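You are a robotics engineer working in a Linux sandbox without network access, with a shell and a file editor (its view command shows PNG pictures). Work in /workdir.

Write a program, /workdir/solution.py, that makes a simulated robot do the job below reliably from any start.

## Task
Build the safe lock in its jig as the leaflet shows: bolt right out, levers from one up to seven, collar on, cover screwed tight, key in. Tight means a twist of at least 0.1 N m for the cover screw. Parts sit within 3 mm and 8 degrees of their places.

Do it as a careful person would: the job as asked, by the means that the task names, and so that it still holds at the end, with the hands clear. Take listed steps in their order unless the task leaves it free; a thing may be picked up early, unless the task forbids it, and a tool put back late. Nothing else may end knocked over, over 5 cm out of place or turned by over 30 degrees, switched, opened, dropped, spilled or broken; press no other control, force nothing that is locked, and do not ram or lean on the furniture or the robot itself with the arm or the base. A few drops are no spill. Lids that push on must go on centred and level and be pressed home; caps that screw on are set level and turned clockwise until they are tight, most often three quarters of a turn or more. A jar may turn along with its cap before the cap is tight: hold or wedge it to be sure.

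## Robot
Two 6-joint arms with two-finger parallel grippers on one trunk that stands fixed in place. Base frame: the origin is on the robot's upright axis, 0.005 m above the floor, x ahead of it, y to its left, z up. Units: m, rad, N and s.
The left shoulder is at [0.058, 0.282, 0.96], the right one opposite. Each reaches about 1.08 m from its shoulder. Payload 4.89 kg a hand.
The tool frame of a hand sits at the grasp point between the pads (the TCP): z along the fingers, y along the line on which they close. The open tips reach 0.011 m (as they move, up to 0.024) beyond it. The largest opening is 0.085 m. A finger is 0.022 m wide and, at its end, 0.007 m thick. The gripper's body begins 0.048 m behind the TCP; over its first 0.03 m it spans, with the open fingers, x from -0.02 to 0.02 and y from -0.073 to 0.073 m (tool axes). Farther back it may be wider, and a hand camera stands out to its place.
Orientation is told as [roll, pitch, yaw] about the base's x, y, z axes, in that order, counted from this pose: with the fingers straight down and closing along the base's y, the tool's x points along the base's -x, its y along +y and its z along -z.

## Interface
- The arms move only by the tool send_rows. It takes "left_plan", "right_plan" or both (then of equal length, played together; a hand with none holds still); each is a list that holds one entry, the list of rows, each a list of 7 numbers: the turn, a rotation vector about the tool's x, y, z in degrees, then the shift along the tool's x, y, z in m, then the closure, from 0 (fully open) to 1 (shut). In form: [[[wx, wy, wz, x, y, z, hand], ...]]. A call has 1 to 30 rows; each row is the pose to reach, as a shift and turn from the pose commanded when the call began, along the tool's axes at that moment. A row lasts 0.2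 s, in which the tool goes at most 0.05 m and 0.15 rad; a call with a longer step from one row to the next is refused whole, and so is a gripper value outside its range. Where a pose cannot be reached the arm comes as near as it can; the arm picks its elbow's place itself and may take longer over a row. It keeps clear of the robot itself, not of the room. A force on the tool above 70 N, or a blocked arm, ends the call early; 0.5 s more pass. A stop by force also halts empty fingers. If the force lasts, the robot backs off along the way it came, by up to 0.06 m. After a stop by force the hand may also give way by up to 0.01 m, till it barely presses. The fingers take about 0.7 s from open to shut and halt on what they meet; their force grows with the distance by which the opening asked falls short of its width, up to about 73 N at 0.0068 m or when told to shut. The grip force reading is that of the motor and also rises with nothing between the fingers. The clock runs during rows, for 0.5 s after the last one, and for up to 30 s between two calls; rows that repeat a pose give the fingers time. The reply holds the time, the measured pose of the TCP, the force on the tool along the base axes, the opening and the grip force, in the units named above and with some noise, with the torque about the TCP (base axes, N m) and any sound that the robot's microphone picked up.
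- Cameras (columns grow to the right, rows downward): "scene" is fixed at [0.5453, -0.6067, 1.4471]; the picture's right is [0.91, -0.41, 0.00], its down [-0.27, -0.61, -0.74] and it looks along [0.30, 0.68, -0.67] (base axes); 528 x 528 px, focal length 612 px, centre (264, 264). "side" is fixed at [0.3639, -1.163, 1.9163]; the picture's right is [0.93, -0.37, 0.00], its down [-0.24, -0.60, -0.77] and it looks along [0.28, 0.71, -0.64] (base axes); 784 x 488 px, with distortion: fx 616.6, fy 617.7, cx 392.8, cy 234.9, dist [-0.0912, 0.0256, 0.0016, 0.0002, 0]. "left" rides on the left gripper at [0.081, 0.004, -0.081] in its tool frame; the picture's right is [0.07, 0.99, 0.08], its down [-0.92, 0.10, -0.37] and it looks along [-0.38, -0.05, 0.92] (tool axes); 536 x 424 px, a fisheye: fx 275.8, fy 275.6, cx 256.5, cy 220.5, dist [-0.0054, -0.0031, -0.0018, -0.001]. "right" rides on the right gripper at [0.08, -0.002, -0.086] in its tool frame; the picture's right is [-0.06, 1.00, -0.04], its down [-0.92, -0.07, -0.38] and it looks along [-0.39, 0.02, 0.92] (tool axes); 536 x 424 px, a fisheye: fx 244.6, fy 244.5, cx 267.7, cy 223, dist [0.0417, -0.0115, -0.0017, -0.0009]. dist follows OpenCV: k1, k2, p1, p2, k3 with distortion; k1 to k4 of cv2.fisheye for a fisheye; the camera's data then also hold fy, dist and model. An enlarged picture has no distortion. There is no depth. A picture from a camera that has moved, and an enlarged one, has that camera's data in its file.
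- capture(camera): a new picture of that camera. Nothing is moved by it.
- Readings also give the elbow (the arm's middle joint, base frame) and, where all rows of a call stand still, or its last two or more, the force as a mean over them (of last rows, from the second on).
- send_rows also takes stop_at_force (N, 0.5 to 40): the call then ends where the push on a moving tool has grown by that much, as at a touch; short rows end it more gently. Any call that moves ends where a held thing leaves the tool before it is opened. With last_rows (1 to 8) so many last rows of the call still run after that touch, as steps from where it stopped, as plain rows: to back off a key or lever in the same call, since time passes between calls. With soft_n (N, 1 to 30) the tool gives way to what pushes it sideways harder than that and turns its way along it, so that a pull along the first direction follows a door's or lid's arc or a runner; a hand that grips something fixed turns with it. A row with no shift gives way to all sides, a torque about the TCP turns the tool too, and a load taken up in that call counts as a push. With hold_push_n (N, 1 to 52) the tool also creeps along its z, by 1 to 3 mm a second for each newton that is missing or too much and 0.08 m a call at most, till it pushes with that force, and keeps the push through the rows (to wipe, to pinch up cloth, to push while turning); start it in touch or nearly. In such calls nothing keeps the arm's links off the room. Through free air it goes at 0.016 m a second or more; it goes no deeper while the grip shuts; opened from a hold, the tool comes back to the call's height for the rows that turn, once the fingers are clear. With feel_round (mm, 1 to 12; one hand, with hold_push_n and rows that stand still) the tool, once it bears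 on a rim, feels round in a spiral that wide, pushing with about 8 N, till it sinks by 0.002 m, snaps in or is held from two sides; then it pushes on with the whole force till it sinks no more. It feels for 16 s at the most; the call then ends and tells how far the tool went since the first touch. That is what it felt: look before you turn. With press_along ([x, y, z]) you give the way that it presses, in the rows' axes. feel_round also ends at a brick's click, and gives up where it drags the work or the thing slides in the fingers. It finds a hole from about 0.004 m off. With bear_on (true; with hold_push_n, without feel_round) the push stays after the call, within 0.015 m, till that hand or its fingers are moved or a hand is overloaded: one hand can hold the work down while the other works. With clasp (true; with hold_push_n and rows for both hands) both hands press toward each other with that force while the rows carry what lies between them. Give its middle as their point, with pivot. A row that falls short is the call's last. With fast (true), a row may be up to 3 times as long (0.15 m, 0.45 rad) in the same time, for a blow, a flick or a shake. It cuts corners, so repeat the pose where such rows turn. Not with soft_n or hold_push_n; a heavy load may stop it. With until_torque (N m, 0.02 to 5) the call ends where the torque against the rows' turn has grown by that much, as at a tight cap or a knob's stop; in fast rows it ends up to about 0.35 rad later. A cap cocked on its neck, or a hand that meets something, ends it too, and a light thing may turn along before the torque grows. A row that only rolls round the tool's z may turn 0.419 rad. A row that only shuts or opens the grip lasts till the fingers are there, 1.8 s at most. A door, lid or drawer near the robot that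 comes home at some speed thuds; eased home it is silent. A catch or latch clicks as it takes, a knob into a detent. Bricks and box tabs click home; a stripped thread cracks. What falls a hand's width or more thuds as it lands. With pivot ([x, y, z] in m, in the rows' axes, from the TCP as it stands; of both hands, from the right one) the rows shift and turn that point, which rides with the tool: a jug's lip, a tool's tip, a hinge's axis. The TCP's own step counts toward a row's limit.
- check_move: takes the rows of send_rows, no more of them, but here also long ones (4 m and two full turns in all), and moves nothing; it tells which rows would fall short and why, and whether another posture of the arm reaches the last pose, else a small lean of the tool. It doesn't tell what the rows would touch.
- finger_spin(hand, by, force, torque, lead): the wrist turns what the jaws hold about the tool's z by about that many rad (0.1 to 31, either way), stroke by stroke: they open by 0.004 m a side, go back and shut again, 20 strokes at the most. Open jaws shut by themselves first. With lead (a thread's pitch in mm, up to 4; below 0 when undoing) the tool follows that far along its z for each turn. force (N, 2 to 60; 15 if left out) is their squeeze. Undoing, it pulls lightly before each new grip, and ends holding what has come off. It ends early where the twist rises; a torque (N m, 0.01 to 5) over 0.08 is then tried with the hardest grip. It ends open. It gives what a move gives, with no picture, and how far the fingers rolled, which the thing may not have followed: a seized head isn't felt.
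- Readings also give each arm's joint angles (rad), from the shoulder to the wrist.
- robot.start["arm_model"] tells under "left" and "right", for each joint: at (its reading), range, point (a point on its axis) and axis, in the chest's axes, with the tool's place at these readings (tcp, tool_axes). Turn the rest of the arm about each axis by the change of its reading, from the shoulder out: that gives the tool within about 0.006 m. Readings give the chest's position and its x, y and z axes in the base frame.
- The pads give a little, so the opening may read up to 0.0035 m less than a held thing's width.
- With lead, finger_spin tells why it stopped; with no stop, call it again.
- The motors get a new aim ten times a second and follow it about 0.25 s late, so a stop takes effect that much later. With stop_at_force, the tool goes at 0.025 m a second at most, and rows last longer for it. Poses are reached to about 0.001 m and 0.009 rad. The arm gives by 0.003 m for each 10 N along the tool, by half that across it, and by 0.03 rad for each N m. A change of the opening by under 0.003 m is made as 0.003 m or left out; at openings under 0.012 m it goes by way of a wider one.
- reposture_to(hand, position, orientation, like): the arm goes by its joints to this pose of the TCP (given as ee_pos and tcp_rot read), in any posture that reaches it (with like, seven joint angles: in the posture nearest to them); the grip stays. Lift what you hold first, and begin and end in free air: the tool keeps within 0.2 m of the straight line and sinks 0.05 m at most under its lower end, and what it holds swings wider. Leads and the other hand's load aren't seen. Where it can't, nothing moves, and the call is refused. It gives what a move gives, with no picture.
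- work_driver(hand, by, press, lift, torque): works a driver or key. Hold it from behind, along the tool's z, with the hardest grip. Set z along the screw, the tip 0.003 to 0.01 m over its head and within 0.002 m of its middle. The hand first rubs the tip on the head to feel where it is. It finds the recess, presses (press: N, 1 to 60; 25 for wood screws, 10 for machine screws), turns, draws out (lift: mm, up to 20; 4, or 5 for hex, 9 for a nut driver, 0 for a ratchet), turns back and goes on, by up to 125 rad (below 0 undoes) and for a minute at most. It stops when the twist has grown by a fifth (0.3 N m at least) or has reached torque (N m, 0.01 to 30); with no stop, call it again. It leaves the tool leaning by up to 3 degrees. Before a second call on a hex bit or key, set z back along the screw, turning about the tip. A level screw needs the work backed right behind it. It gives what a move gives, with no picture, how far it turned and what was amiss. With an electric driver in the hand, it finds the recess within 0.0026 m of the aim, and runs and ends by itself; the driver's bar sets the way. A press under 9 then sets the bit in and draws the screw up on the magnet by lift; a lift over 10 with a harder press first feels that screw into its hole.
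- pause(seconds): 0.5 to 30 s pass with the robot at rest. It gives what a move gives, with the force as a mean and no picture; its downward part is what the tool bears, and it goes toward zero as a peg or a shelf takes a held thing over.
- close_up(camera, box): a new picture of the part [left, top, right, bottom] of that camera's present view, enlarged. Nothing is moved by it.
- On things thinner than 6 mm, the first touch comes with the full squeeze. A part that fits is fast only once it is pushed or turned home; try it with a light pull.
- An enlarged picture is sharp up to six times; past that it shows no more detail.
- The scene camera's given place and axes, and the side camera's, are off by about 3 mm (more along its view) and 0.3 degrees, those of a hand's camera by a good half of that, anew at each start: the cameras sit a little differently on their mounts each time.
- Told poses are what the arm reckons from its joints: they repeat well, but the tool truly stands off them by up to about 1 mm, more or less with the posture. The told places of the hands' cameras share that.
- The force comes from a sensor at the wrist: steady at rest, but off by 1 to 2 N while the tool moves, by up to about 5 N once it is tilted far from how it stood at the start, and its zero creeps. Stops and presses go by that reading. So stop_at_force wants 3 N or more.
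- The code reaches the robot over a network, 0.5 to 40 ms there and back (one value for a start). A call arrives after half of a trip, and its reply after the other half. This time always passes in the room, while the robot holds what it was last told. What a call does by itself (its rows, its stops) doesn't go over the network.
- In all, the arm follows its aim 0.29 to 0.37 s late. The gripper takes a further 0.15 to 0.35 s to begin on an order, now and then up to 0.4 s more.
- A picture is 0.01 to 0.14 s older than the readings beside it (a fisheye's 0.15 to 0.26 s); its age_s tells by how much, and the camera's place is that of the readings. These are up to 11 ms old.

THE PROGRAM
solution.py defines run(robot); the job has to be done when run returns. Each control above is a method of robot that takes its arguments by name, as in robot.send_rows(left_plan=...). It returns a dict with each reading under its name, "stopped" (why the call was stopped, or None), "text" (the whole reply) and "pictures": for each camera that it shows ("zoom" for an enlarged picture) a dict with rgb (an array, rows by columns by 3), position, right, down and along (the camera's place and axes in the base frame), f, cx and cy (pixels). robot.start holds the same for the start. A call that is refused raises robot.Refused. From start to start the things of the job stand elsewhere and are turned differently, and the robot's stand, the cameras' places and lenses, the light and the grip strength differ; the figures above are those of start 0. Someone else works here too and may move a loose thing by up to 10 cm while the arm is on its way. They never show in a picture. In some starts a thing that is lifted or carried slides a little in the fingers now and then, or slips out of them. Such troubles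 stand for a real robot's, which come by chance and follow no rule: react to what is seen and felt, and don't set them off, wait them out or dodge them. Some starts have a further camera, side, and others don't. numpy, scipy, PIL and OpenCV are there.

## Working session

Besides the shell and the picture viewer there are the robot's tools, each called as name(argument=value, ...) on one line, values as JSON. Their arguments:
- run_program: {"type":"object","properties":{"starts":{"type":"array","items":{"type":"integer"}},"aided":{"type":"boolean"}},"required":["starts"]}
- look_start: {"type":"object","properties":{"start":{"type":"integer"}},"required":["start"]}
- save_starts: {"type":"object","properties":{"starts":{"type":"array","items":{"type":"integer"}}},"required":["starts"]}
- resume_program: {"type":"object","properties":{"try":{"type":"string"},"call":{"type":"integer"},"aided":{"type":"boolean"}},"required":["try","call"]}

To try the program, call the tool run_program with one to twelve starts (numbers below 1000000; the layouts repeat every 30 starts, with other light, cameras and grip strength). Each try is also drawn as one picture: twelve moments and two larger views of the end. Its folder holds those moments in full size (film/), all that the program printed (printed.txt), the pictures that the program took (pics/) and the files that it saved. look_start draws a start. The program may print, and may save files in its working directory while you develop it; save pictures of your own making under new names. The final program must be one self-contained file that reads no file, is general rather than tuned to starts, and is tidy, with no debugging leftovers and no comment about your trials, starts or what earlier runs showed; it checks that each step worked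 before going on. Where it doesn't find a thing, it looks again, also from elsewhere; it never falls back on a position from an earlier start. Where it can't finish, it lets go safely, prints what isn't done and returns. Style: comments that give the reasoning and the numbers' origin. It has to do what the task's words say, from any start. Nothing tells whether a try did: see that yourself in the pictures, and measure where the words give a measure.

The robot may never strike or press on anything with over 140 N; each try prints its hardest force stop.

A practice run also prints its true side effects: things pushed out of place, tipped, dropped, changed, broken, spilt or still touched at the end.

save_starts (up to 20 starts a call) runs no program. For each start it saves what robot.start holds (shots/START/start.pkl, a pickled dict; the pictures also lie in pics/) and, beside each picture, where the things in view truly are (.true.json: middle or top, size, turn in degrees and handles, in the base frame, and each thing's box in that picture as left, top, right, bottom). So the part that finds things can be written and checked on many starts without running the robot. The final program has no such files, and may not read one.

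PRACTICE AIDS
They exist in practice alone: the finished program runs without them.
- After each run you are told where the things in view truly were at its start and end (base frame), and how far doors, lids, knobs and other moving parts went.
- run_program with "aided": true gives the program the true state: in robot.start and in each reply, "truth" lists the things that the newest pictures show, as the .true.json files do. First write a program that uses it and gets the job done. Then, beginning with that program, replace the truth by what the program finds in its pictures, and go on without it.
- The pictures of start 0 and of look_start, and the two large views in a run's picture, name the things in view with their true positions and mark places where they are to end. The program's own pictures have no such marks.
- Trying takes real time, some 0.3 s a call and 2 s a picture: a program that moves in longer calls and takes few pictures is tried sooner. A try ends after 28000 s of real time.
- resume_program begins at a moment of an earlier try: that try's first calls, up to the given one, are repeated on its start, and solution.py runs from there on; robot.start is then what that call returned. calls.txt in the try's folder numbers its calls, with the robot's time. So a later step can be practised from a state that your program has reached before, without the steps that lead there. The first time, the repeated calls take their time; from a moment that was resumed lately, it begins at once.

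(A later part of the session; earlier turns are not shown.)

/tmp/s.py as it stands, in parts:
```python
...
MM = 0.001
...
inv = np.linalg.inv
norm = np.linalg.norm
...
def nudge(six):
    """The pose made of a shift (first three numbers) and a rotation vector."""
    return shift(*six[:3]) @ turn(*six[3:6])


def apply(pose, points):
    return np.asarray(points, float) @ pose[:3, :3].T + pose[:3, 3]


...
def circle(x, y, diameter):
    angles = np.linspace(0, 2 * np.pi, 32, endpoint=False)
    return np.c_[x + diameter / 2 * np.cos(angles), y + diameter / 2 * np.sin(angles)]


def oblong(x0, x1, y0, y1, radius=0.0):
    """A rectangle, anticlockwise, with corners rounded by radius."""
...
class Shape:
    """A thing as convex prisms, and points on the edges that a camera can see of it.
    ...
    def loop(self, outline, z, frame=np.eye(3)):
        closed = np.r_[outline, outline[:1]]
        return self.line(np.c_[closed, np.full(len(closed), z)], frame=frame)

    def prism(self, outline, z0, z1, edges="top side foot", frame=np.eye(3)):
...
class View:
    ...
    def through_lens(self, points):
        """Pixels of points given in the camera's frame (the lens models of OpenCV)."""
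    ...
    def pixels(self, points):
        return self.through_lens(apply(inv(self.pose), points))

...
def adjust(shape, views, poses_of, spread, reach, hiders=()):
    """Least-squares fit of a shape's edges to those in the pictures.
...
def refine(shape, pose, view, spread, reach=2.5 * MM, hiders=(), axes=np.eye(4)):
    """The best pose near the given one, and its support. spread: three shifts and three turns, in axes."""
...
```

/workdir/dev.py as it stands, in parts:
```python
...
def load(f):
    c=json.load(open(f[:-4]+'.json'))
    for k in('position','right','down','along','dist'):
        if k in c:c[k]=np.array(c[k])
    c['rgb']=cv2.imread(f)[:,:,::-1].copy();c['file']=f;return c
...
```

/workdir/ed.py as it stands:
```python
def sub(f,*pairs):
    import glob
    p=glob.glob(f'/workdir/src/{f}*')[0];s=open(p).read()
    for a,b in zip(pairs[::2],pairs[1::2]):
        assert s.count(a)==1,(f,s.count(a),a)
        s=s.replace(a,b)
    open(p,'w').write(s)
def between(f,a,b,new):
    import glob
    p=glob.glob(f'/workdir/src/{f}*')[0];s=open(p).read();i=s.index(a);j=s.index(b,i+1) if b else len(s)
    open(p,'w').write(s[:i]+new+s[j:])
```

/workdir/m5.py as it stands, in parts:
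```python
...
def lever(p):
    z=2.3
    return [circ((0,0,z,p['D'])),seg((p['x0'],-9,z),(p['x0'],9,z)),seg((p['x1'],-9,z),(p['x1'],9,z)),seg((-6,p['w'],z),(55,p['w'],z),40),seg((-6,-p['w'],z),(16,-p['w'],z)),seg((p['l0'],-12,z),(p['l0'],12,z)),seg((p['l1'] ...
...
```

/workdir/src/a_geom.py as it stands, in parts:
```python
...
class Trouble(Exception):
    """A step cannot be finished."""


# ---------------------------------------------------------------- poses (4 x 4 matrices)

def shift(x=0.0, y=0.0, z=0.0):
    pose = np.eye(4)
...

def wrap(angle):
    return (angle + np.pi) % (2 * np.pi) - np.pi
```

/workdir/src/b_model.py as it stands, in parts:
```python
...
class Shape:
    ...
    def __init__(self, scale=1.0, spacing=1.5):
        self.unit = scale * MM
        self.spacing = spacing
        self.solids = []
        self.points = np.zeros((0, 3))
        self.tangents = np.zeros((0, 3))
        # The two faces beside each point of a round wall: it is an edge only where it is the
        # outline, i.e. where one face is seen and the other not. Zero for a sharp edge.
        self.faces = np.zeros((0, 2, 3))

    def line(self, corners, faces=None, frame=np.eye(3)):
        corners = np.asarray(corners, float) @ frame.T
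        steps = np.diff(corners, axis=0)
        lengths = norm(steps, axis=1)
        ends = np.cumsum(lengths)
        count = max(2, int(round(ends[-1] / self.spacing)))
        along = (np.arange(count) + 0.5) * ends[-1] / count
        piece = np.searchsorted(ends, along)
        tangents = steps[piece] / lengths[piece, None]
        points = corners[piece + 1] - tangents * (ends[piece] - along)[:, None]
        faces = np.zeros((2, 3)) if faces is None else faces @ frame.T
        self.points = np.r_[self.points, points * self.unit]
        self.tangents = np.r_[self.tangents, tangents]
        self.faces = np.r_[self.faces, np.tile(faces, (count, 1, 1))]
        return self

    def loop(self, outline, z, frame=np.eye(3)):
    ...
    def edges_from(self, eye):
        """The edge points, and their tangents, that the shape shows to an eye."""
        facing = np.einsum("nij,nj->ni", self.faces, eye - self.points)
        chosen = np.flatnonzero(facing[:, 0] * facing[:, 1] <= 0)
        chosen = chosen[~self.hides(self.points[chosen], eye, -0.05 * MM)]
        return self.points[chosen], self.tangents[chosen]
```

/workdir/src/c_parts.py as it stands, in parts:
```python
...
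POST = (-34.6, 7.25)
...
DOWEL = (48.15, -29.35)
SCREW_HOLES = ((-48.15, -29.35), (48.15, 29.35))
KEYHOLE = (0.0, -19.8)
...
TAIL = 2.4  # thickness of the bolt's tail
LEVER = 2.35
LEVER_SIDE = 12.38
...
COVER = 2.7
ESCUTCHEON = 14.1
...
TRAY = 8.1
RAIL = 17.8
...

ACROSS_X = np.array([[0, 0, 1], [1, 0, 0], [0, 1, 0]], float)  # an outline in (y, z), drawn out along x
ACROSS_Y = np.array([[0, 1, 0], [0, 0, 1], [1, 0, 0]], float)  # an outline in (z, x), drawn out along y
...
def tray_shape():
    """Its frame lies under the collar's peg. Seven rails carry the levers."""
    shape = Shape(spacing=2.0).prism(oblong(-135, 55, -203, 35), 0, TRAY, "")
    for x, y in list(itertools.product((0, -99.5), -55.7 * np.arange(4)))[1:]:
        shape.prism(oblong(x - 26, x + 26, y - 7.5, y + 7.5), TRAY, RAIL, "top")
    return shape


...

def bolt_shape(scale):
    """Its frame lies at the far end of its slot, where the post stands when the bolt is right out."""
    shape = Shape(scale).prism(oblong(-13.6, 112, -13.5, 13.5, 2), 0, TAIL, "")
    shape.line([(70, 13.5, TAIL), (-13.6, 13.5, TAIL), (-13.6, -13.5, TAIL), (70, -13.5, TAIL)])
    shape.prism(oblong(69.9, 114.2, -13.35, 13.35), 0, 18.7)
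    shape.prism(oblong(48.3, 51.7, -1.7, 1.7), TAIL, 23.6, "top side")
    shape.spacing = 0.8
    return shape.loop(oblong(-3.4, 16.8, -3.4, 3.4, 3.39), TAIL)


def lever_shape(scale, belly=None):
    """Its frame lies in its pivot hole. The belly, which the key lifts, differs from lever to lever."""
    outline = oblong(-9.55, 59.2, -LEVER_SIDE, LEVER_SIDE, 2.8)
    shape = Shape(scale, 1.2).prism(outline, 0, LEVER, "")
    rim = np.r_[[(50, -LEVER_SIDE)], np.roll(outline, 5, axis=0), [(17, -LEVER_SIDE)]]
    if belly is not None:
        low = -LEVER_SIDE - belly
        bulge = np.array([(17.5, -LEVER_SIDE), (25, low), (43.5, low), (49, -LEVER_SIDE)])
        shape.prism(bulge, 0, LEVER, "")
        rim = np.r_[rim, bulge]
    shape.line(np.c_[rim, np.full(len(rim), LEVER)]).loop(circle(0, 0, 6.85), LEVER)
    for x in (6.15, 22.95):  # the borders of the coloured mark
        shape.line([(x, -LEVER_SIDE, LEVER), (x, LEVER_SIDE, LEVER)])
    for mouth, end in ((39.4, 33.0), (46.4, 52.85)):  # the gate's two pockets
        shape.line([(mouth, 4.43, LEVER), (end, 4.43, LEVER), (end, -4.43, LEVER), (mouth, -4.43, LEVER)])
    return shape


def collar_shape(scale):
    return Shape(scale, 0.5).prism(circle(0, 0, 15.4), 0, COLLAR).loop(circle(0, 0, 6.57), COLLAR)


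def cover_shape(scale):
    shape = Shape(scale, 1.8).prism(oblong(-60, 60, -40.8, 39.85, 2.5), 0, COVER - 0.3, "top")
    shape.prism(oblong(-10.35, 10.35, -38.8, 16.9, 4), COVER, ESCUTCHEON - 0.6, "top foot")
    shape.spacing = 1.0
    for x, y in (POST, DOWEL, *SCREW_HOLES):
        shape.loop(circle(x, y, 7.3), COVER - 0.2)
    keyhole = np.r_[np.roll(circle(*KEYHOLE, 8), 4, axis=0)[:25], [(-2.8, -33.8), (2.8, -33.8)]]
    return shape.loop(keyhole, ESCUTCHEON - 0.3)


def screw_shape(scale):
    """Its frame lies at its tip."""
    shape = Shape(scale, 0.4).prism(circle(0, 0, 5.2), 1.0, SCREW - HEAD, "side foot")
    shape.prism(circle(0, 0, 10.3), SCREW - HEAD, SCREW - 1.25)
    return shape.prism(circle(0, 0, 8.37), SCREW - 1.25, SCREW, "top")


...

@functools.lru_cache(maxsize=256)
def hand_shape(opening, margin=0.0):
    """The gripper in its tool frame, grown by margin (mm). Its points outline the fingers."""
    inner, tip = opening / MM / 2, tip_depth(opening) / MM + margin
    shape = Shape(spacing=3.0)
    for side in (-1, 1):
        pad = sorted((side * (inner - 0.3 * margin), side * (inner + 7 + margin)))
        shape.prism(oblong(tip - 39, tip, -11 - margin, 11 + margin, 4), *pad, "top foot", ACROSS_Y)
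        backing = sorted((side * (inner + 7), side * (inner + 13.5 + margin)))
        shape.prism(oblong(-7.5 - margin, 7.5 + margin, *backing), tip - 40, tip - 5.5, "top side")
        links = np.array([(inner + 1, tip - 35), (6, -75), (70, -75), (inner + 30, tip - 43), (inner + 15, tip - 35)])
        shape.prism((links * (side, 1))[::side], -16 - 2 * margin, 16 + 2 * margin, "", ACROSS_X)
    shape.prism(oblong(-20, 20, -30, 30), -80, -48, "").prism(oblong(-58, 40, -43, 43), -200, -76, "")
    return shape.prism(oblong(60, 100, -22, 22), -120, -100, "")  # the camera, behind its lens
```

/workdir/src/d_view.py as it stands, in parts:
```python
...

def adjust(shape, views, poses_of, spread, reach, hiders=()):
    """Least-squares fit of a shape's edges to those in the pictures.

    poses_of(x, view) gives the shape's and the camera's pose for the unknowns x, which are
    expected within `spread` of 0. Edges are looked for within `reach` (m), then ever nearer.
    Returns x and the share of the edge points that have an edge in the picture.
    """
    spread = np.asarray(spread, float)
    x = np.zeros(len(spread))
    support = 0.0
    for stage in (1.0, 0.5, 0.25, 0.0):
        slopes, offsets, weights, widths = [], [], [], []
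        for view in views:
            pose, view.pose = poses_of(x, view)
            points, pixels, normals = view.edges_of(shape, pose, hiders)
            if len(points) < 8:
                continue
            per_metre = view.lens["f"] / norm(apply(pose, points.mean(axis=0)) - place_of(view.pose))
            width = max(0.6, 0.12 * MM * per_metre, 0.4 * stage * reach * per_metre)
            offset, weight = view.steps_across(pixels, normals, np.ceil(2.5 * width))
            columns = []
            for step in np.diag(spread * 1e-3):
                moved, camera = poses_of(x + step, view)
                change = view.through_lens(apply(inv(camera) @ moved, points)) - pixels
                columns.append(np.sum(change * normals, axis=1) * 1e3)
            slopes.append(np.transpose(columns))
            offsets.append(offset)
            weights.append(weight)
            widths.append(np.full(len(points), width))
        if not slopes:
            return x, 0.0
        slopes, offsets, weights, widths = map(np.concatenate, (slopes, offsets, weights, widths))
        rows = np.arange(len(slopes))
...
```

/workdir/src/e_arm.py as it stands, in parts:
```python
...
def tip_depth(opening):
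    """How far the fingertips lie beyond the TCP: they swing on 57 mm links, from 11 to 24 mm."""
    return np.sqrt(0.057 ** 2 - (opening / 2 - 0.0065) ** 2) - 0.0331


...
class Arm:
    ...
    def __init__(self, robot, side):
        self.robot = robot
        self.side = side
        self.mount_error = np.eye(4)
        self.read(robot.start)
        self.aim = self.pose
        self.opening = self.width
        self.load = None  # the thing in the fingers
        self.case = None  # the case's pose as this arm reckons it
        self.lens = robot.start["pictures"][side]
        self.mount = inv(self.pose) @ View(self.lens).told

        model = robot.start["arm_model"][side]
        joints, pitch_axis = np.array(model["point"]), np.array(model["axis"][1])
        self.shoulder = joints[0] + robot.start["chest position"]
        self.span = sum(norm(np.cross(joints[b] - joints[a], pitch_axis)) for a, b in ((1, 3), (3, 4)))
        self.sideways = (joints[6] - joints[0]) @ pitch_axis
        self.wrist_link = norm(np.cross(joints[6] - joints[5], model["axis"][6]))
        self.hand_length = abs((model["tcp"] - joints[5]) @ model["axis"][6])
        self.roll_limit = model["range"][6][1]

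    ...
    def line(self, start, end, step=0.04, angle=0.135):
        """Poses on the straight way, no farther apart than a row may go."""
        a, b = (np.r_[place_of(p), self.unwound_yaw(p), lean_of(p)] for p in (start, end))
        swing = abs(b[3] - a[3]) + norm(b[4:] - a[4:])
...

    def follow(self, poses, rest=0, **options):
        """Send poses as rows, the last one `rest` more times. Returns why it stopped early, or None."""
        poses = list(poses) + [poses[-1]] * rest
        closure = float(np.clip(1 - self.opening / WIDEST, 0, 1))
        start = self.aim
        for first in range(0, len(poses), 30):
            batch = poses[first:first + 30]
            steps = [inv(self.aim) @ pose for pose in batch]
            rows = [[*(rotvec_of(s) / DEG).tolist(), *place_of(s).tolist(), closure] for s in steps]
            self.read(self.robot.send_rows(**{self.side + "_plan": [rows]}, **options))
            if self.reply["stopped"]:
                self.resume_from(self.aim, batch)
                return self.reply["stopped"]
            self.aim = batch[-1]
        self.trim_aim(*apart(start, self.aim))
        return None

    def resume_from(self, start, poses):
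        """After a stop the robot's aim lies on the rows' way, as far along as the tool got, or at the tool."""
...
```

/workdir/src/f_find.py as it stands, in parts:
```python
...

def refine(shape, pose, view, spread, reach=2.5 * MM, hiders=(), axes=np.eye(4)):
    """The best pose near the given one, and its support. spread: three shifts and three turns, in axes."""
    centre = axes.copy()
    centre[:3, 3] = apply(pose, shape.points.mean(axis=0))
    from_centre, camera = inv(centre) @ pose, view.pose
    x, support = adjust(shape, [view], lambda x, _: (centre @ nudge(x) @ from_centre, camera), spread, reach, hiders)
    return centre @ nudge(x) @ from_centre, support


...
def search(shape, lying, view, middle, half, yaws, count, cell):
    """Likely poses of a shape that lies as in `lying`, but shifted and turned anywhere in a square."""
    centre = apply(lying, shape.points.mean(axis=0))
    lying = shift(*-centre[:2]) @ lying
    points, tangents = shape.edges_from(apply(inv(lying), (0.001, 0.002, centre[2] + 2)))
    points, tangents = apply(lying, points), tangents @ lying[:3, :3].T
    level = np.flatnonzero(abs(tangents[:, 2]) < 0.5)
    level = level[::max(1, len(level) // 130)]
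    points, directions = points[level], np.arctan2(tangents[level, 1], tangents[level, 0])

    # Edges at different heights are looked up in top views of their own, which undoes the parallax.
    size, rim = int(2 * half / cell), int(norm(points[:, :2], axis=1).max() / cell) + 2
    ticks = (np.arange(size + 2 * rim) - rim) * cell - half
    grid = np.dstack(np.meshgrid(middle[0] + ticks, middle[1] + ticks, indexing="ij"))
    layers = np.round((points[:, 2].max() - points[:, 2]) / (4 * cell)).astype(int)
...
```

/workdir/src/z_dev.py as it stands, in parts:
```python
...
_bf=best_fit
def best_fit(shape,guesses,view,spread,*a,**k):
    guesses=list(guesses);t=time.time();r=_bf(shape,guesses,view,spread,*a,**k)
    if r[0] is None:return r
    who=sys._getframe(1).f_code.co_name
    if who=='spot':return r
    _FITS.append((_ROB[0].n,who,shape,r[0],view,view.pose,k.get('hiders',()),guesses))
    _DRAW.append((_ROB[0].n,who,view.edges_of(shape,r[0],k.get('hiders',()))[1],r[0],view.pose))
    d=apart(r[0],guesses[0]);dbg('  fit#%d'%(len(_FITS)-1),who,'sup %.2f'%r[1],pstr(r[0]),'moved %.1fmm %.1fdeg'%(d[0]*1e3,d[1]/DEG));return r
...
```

```bash
cd /workdir
python3 - <<'E'
from ed import *
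sub('a_','''    """A step cannot be finished."""
''','''    """A step cannot be finished."""


class Slipped(Exception):
    """A part has left the fingers."""
''')
sub('a_','''def wrap(angle):''','''def direction(vector):
    return vector / max(norm(vector), 1e-9)


def axes_of(y, z):
    """The turn whose y axis is y, and whose z axis is as near to z as it can be."""
    pose = np.eye(4)
    x = direction(np.cross(y, z))
    pose[:3, :3] = np.column_stack([x, direction(y), np.cross(x, direction(y))])
    return pose


def wrap(angle):''')
sub('b_','''        self.faces = np.zeros((0, 2, 3))
''','''        self.faces = np.zeros((0, 2, 3))
        # The side from which each point counts, and that of the lines drawn next. Zero for any side.
        self.sides = np.zeros((0, 3))
        self.side = (0, 0, 0)
''','''        self.faces = np.r_[self.faces, np.tile(faces, (count, 1, 1))]
''','''        self.faces = np.r_[self.faces, np.tile(faces, (count, 1, 1))]
        self.sides = np.r_[self.sides, np.tile(self.side, (count, 1))]
''','''        chosen = np.flatnonzero(facing[:, 0] * facing[:, 1] <= 0)
''','''        shown = np.sum(self.sides * (eye - self.points), axis=1) >= 0
        chosen = np.flatnonzero(shown & (facing[:, 0] * facing[:, 1] <= 0))
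''')
between('c_','def bolt_shape','def collar_shape','''def bolt_shape(scale):
    """Its frame lies at the far end of its slot, where the post stands when the bolt is right out."""
    shape = Shape(scale).prism(oblong(-13.6, 112, -13.5, 13.5, 2), 0, TAIL, "")
    shape.prism(oblong(69.9, 114.2, -13.35, 13.35), 0, 18.7)
    shape.prism(oblong(48.3, 51.7, -1.7, 1.7), TAIL, 23.6, "top side")
    for z, shape.side in ((TAIL, ANY_SIDE), (0, BELOW)):
        shape.spacing = 1.5
        shape.line([(70, 13.5, z), (-13.6, 13.5, z), (-13.6, -13.5, z), (70, -13.5, z)])
        shape.spacing = 0.8
        shape.loop(oblong(-3.4, 16.8, -3.4, 3.4, 3.39), z)
    return shape


def lever_shape(scale, belly=None):
    """Its frame lies in its pivot hole. The belly, which the key lifts, differs from lever to lever."""
    outline = oblong(-9.75, 59.5, -LEVER_SIDE, LEVER_SIDE, 2.8)
    shape = Shape(scale, 1.2).prism(outline, 0, LEVER, "")
    rim = np.r_[[(50, -LEVER_SIDE)], np.roll(outline, 5, axis=0), [(17, -LEVER_SIDE)]]
    if belly is not None:
        low = -LEVER_SIDE - belly
        bulge = np.array([(17.5, -LEVER_SIDE), (25, low), (43.5, low), (49, -LEVER_SIDE)])
        shape.prism(bulge, 0, LEVER, "")
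        rim = np.r_[rim, bulge]
    for z, shape.side in ((LEVER, ABOVE), (0, BELOW)):
        shape.line(np.c_[rim, np.full(len(rim), z)]).loop(circle(0, 0, 6.85), z)
        for x in (6.2, 23.05):  # the borders of the coloured mark
            shape.line([(x, -LEVER_SIDE, z), (x, LEVER_SIDE, z)])
        for mouth, end in ((39.6, 33.15), (46.65, 53.1)):  # the gate's two pockets
            shape.line([(mouth, 4.45, z), (end, 4.45, z), (end, -4.45, z), (mouth, -4.45, z)])
    return shape


''')
between('c_','def cover_shape','def screw_shape','''def cover_shape(scale):
    outline = oblong(-60, 60, -40.8, 39.85, 2.5)
    shape = Shape(scale, 1.8).prism(outline, 0, COVER - 0.3, "")
    shape.prism(oblong(-10.35, 10.35, -38.8, 16.9, 4), COVER, ESCUTCHEON - 0.6, "top foot")
    shape.spacing = 1.0
    shape.loop(np.r_[np.roll(circle(*KEYHOLE, 8), 4, axis=0)[:25], [(-2.8, -33.8), (2.8, -33.8)]], ESCUTCHEON - 0.3)
    for z, shape.side in ((COVER - 0.25, ABOVE), (0, BELOW)):
        shape.spacing = 1.8
        shape.loop(outline, z)
        shape.spacing = 1.0
        for x, y in (POST, DOWEL, *SCREW_HOLES):
            shape.loop(circle(x, y, 7.3), z)
    return shape


''')
sub('c_','''ACROSS_X = np''','''ABOVE, BELOW, ANY_SIDE = (0, 0, 1), (0, 0, -1), (0, 0, 0)
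ACROSS_X = np''','''TRAY, RAIL, "top")
    return shape
''','''TRAY, RAIL, "top")
    return shape.prism(circle(0, 0, 9), TRAY, RAIL, "top")
''')
between('c_','@functools.lru_cache(maxsize=256)',None,'''@functools.lru_cache(maxsize=256)
def hand_shape(opening, margin=0.0):
    """The gripper in its tool frame, grown by margin (mm)."""
    inner, tip = opening / MM / 2, tip_depth(opening) / MM + margin
    shape = Shape()
    for side in (-1, 1):
        shape.spacing = 3.0
        pad = sorted((side * (inner - 0.3 * margin), side * (inner + 7 + margin)))
        shape.prism(oblong(tip - 39, tip, -11 - margin, 11 + margin, 4), *pad, "top foot", ACROSS_Y)
        backing = sorted((side * (inner + 7), side * (inner + 13.5 + margin)))
        shape.prism(oblong(-7.5 - margin, 7.5 + margin, *backing), tip - 40, tip - 5.5, "top side")
        shape.spacing = 15.0
        links = np.array([(inner + 1, tip - 35), (6, -75), (70, -75), (inner + 30, tip - 43), (inner + 15, tip - 35)])
        shape.prism((links * (side, 1))[::side], -16 - 2 * margin, 16 + 2 * margin, "top foot", ACROSS_X)
    shape.prism(oblong(-20, 20, -30, 30), -80, -48, "").prism(oblong(-58, 40, -43, 43), -200, -76, "top foot")
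    return shape.prism(oblong(60, 100, -22, 22), -120, -100, "top")  # the camera, behind its lens
''')
sub('e_','''        self.load = None  # the thing in the fingers
''','''        self.load = None  # the thing in the fingers
        self.hold = 0.0  # the width read when it was gripped
''','''            if self.reply["stopped"]:
                self.resume_from(self.aim, batch)
                return self.reply["stopped"]
            self.aim = batch[-1]
''','''            stopped = self.reply["stopped"]
            if stopped:
                self.resume_from(self.aim, batch)
            else:
                self.aim = batch[-1]
            if self.load and ("left the tool" in (stopped or "") or self.width < self.hold - 2.5 * MM):
                raise Slipped
            if stopped:
                return stopped
''')
between('f_','def refine','def best_fit','''def refine(shape, pose, view, spread, reach=2.5 * MM, hiders=(), axes=np.eye(4), more_views=()):
    """The best pose near the given one, and its support. spread: three shifts and three turns, in axes."""
    centre = axes.copy()
    centre[:3, 3] = apply(pose, shape.points.mean(axis=0))
    from_centre = inv(centre) @ pose
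    x, support = adjust(shape, [view, *more_views], lambda x: centre @ nudge(x) @ from_centre, spread, reach, hiders)
    return centre @ nudge(x) @ from_centre, support


''')
sub('d_','def adjust(shape, views, poses_of,','def adjust(shape, views, pose_of,','''    poses_of(x, view) gives the shape's and the camera's pose for the unknowns x, which are
    expected within `spread` of 0. Edges are looked for within `reach` (m), then ever nearer.
''','''    pose_of(x) gives the shape's pose for the unknowns x, which are expected within `spread` of 0.
    Edges are looked for within `reach` (m), then ever nearer.
''','''        for view in views:
            pose, view.pose = poses_of(x, view)
''','''        pose = pose_of(x)
        for view in views:
''','''                moved, camera = poses_of(x + step, view)
                change = view.through_lens(apply(inv(camera) @ moved, points)) - pixels
''','''                change = view.pixels(apply(pose_of(x + step), points)) - pixels
''')
sub('f_','abs(tangents[:, 2]) < 0.5','abs(tangents[:, 2]) < 0.8')
E
grep -n "adjust(" src/*.py; python3 - <<'E'
import pickle,numpy as np
st,c=pickle.load(open('/workdir/runs/012_start10/rec.pkl','rb'))
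m=st['arm_model']['left'];print(np.round(m['range'],2).tolist());print(np.round(m['point'],3).tolist(),m['tcp'])
print([ (n,list(o.keys())) for n,k,o in c if n=='close_up'][0])
E
```

```text
src/d_view.py:95:def adjust(shape, views, pose_of, spread, reach, hiders=()):
src/f_find.py:8:    x, support = adjust(shape, [view, *more_views], lambda x: centre @ nudge(x) @ from_centre, spread, reach, hiders)
[[-2.97, 2.97], [-1.66, 1.95], [0.0, 0.0], [0.03, 2.86], [-1.15, 4.76], [-2.97, 2.97], [-3.05, 3.05]]
[[0.06, 0.42, 0.0], [0.062, 0.282, 0.0], [0.062, 0.282, 0.0], [0.158, 0.414, 0.414], [0.547, 0.421, 0.367], [0.549, 0.294, 0.367], [0.649, 0.295, 0.267]] [0.6493, 0.2952, 0.1254]
('close_up', ['stopped', 'text', '1.50 times; it has an f, cx and cy of its own', 'truth', 'pictures'])
```

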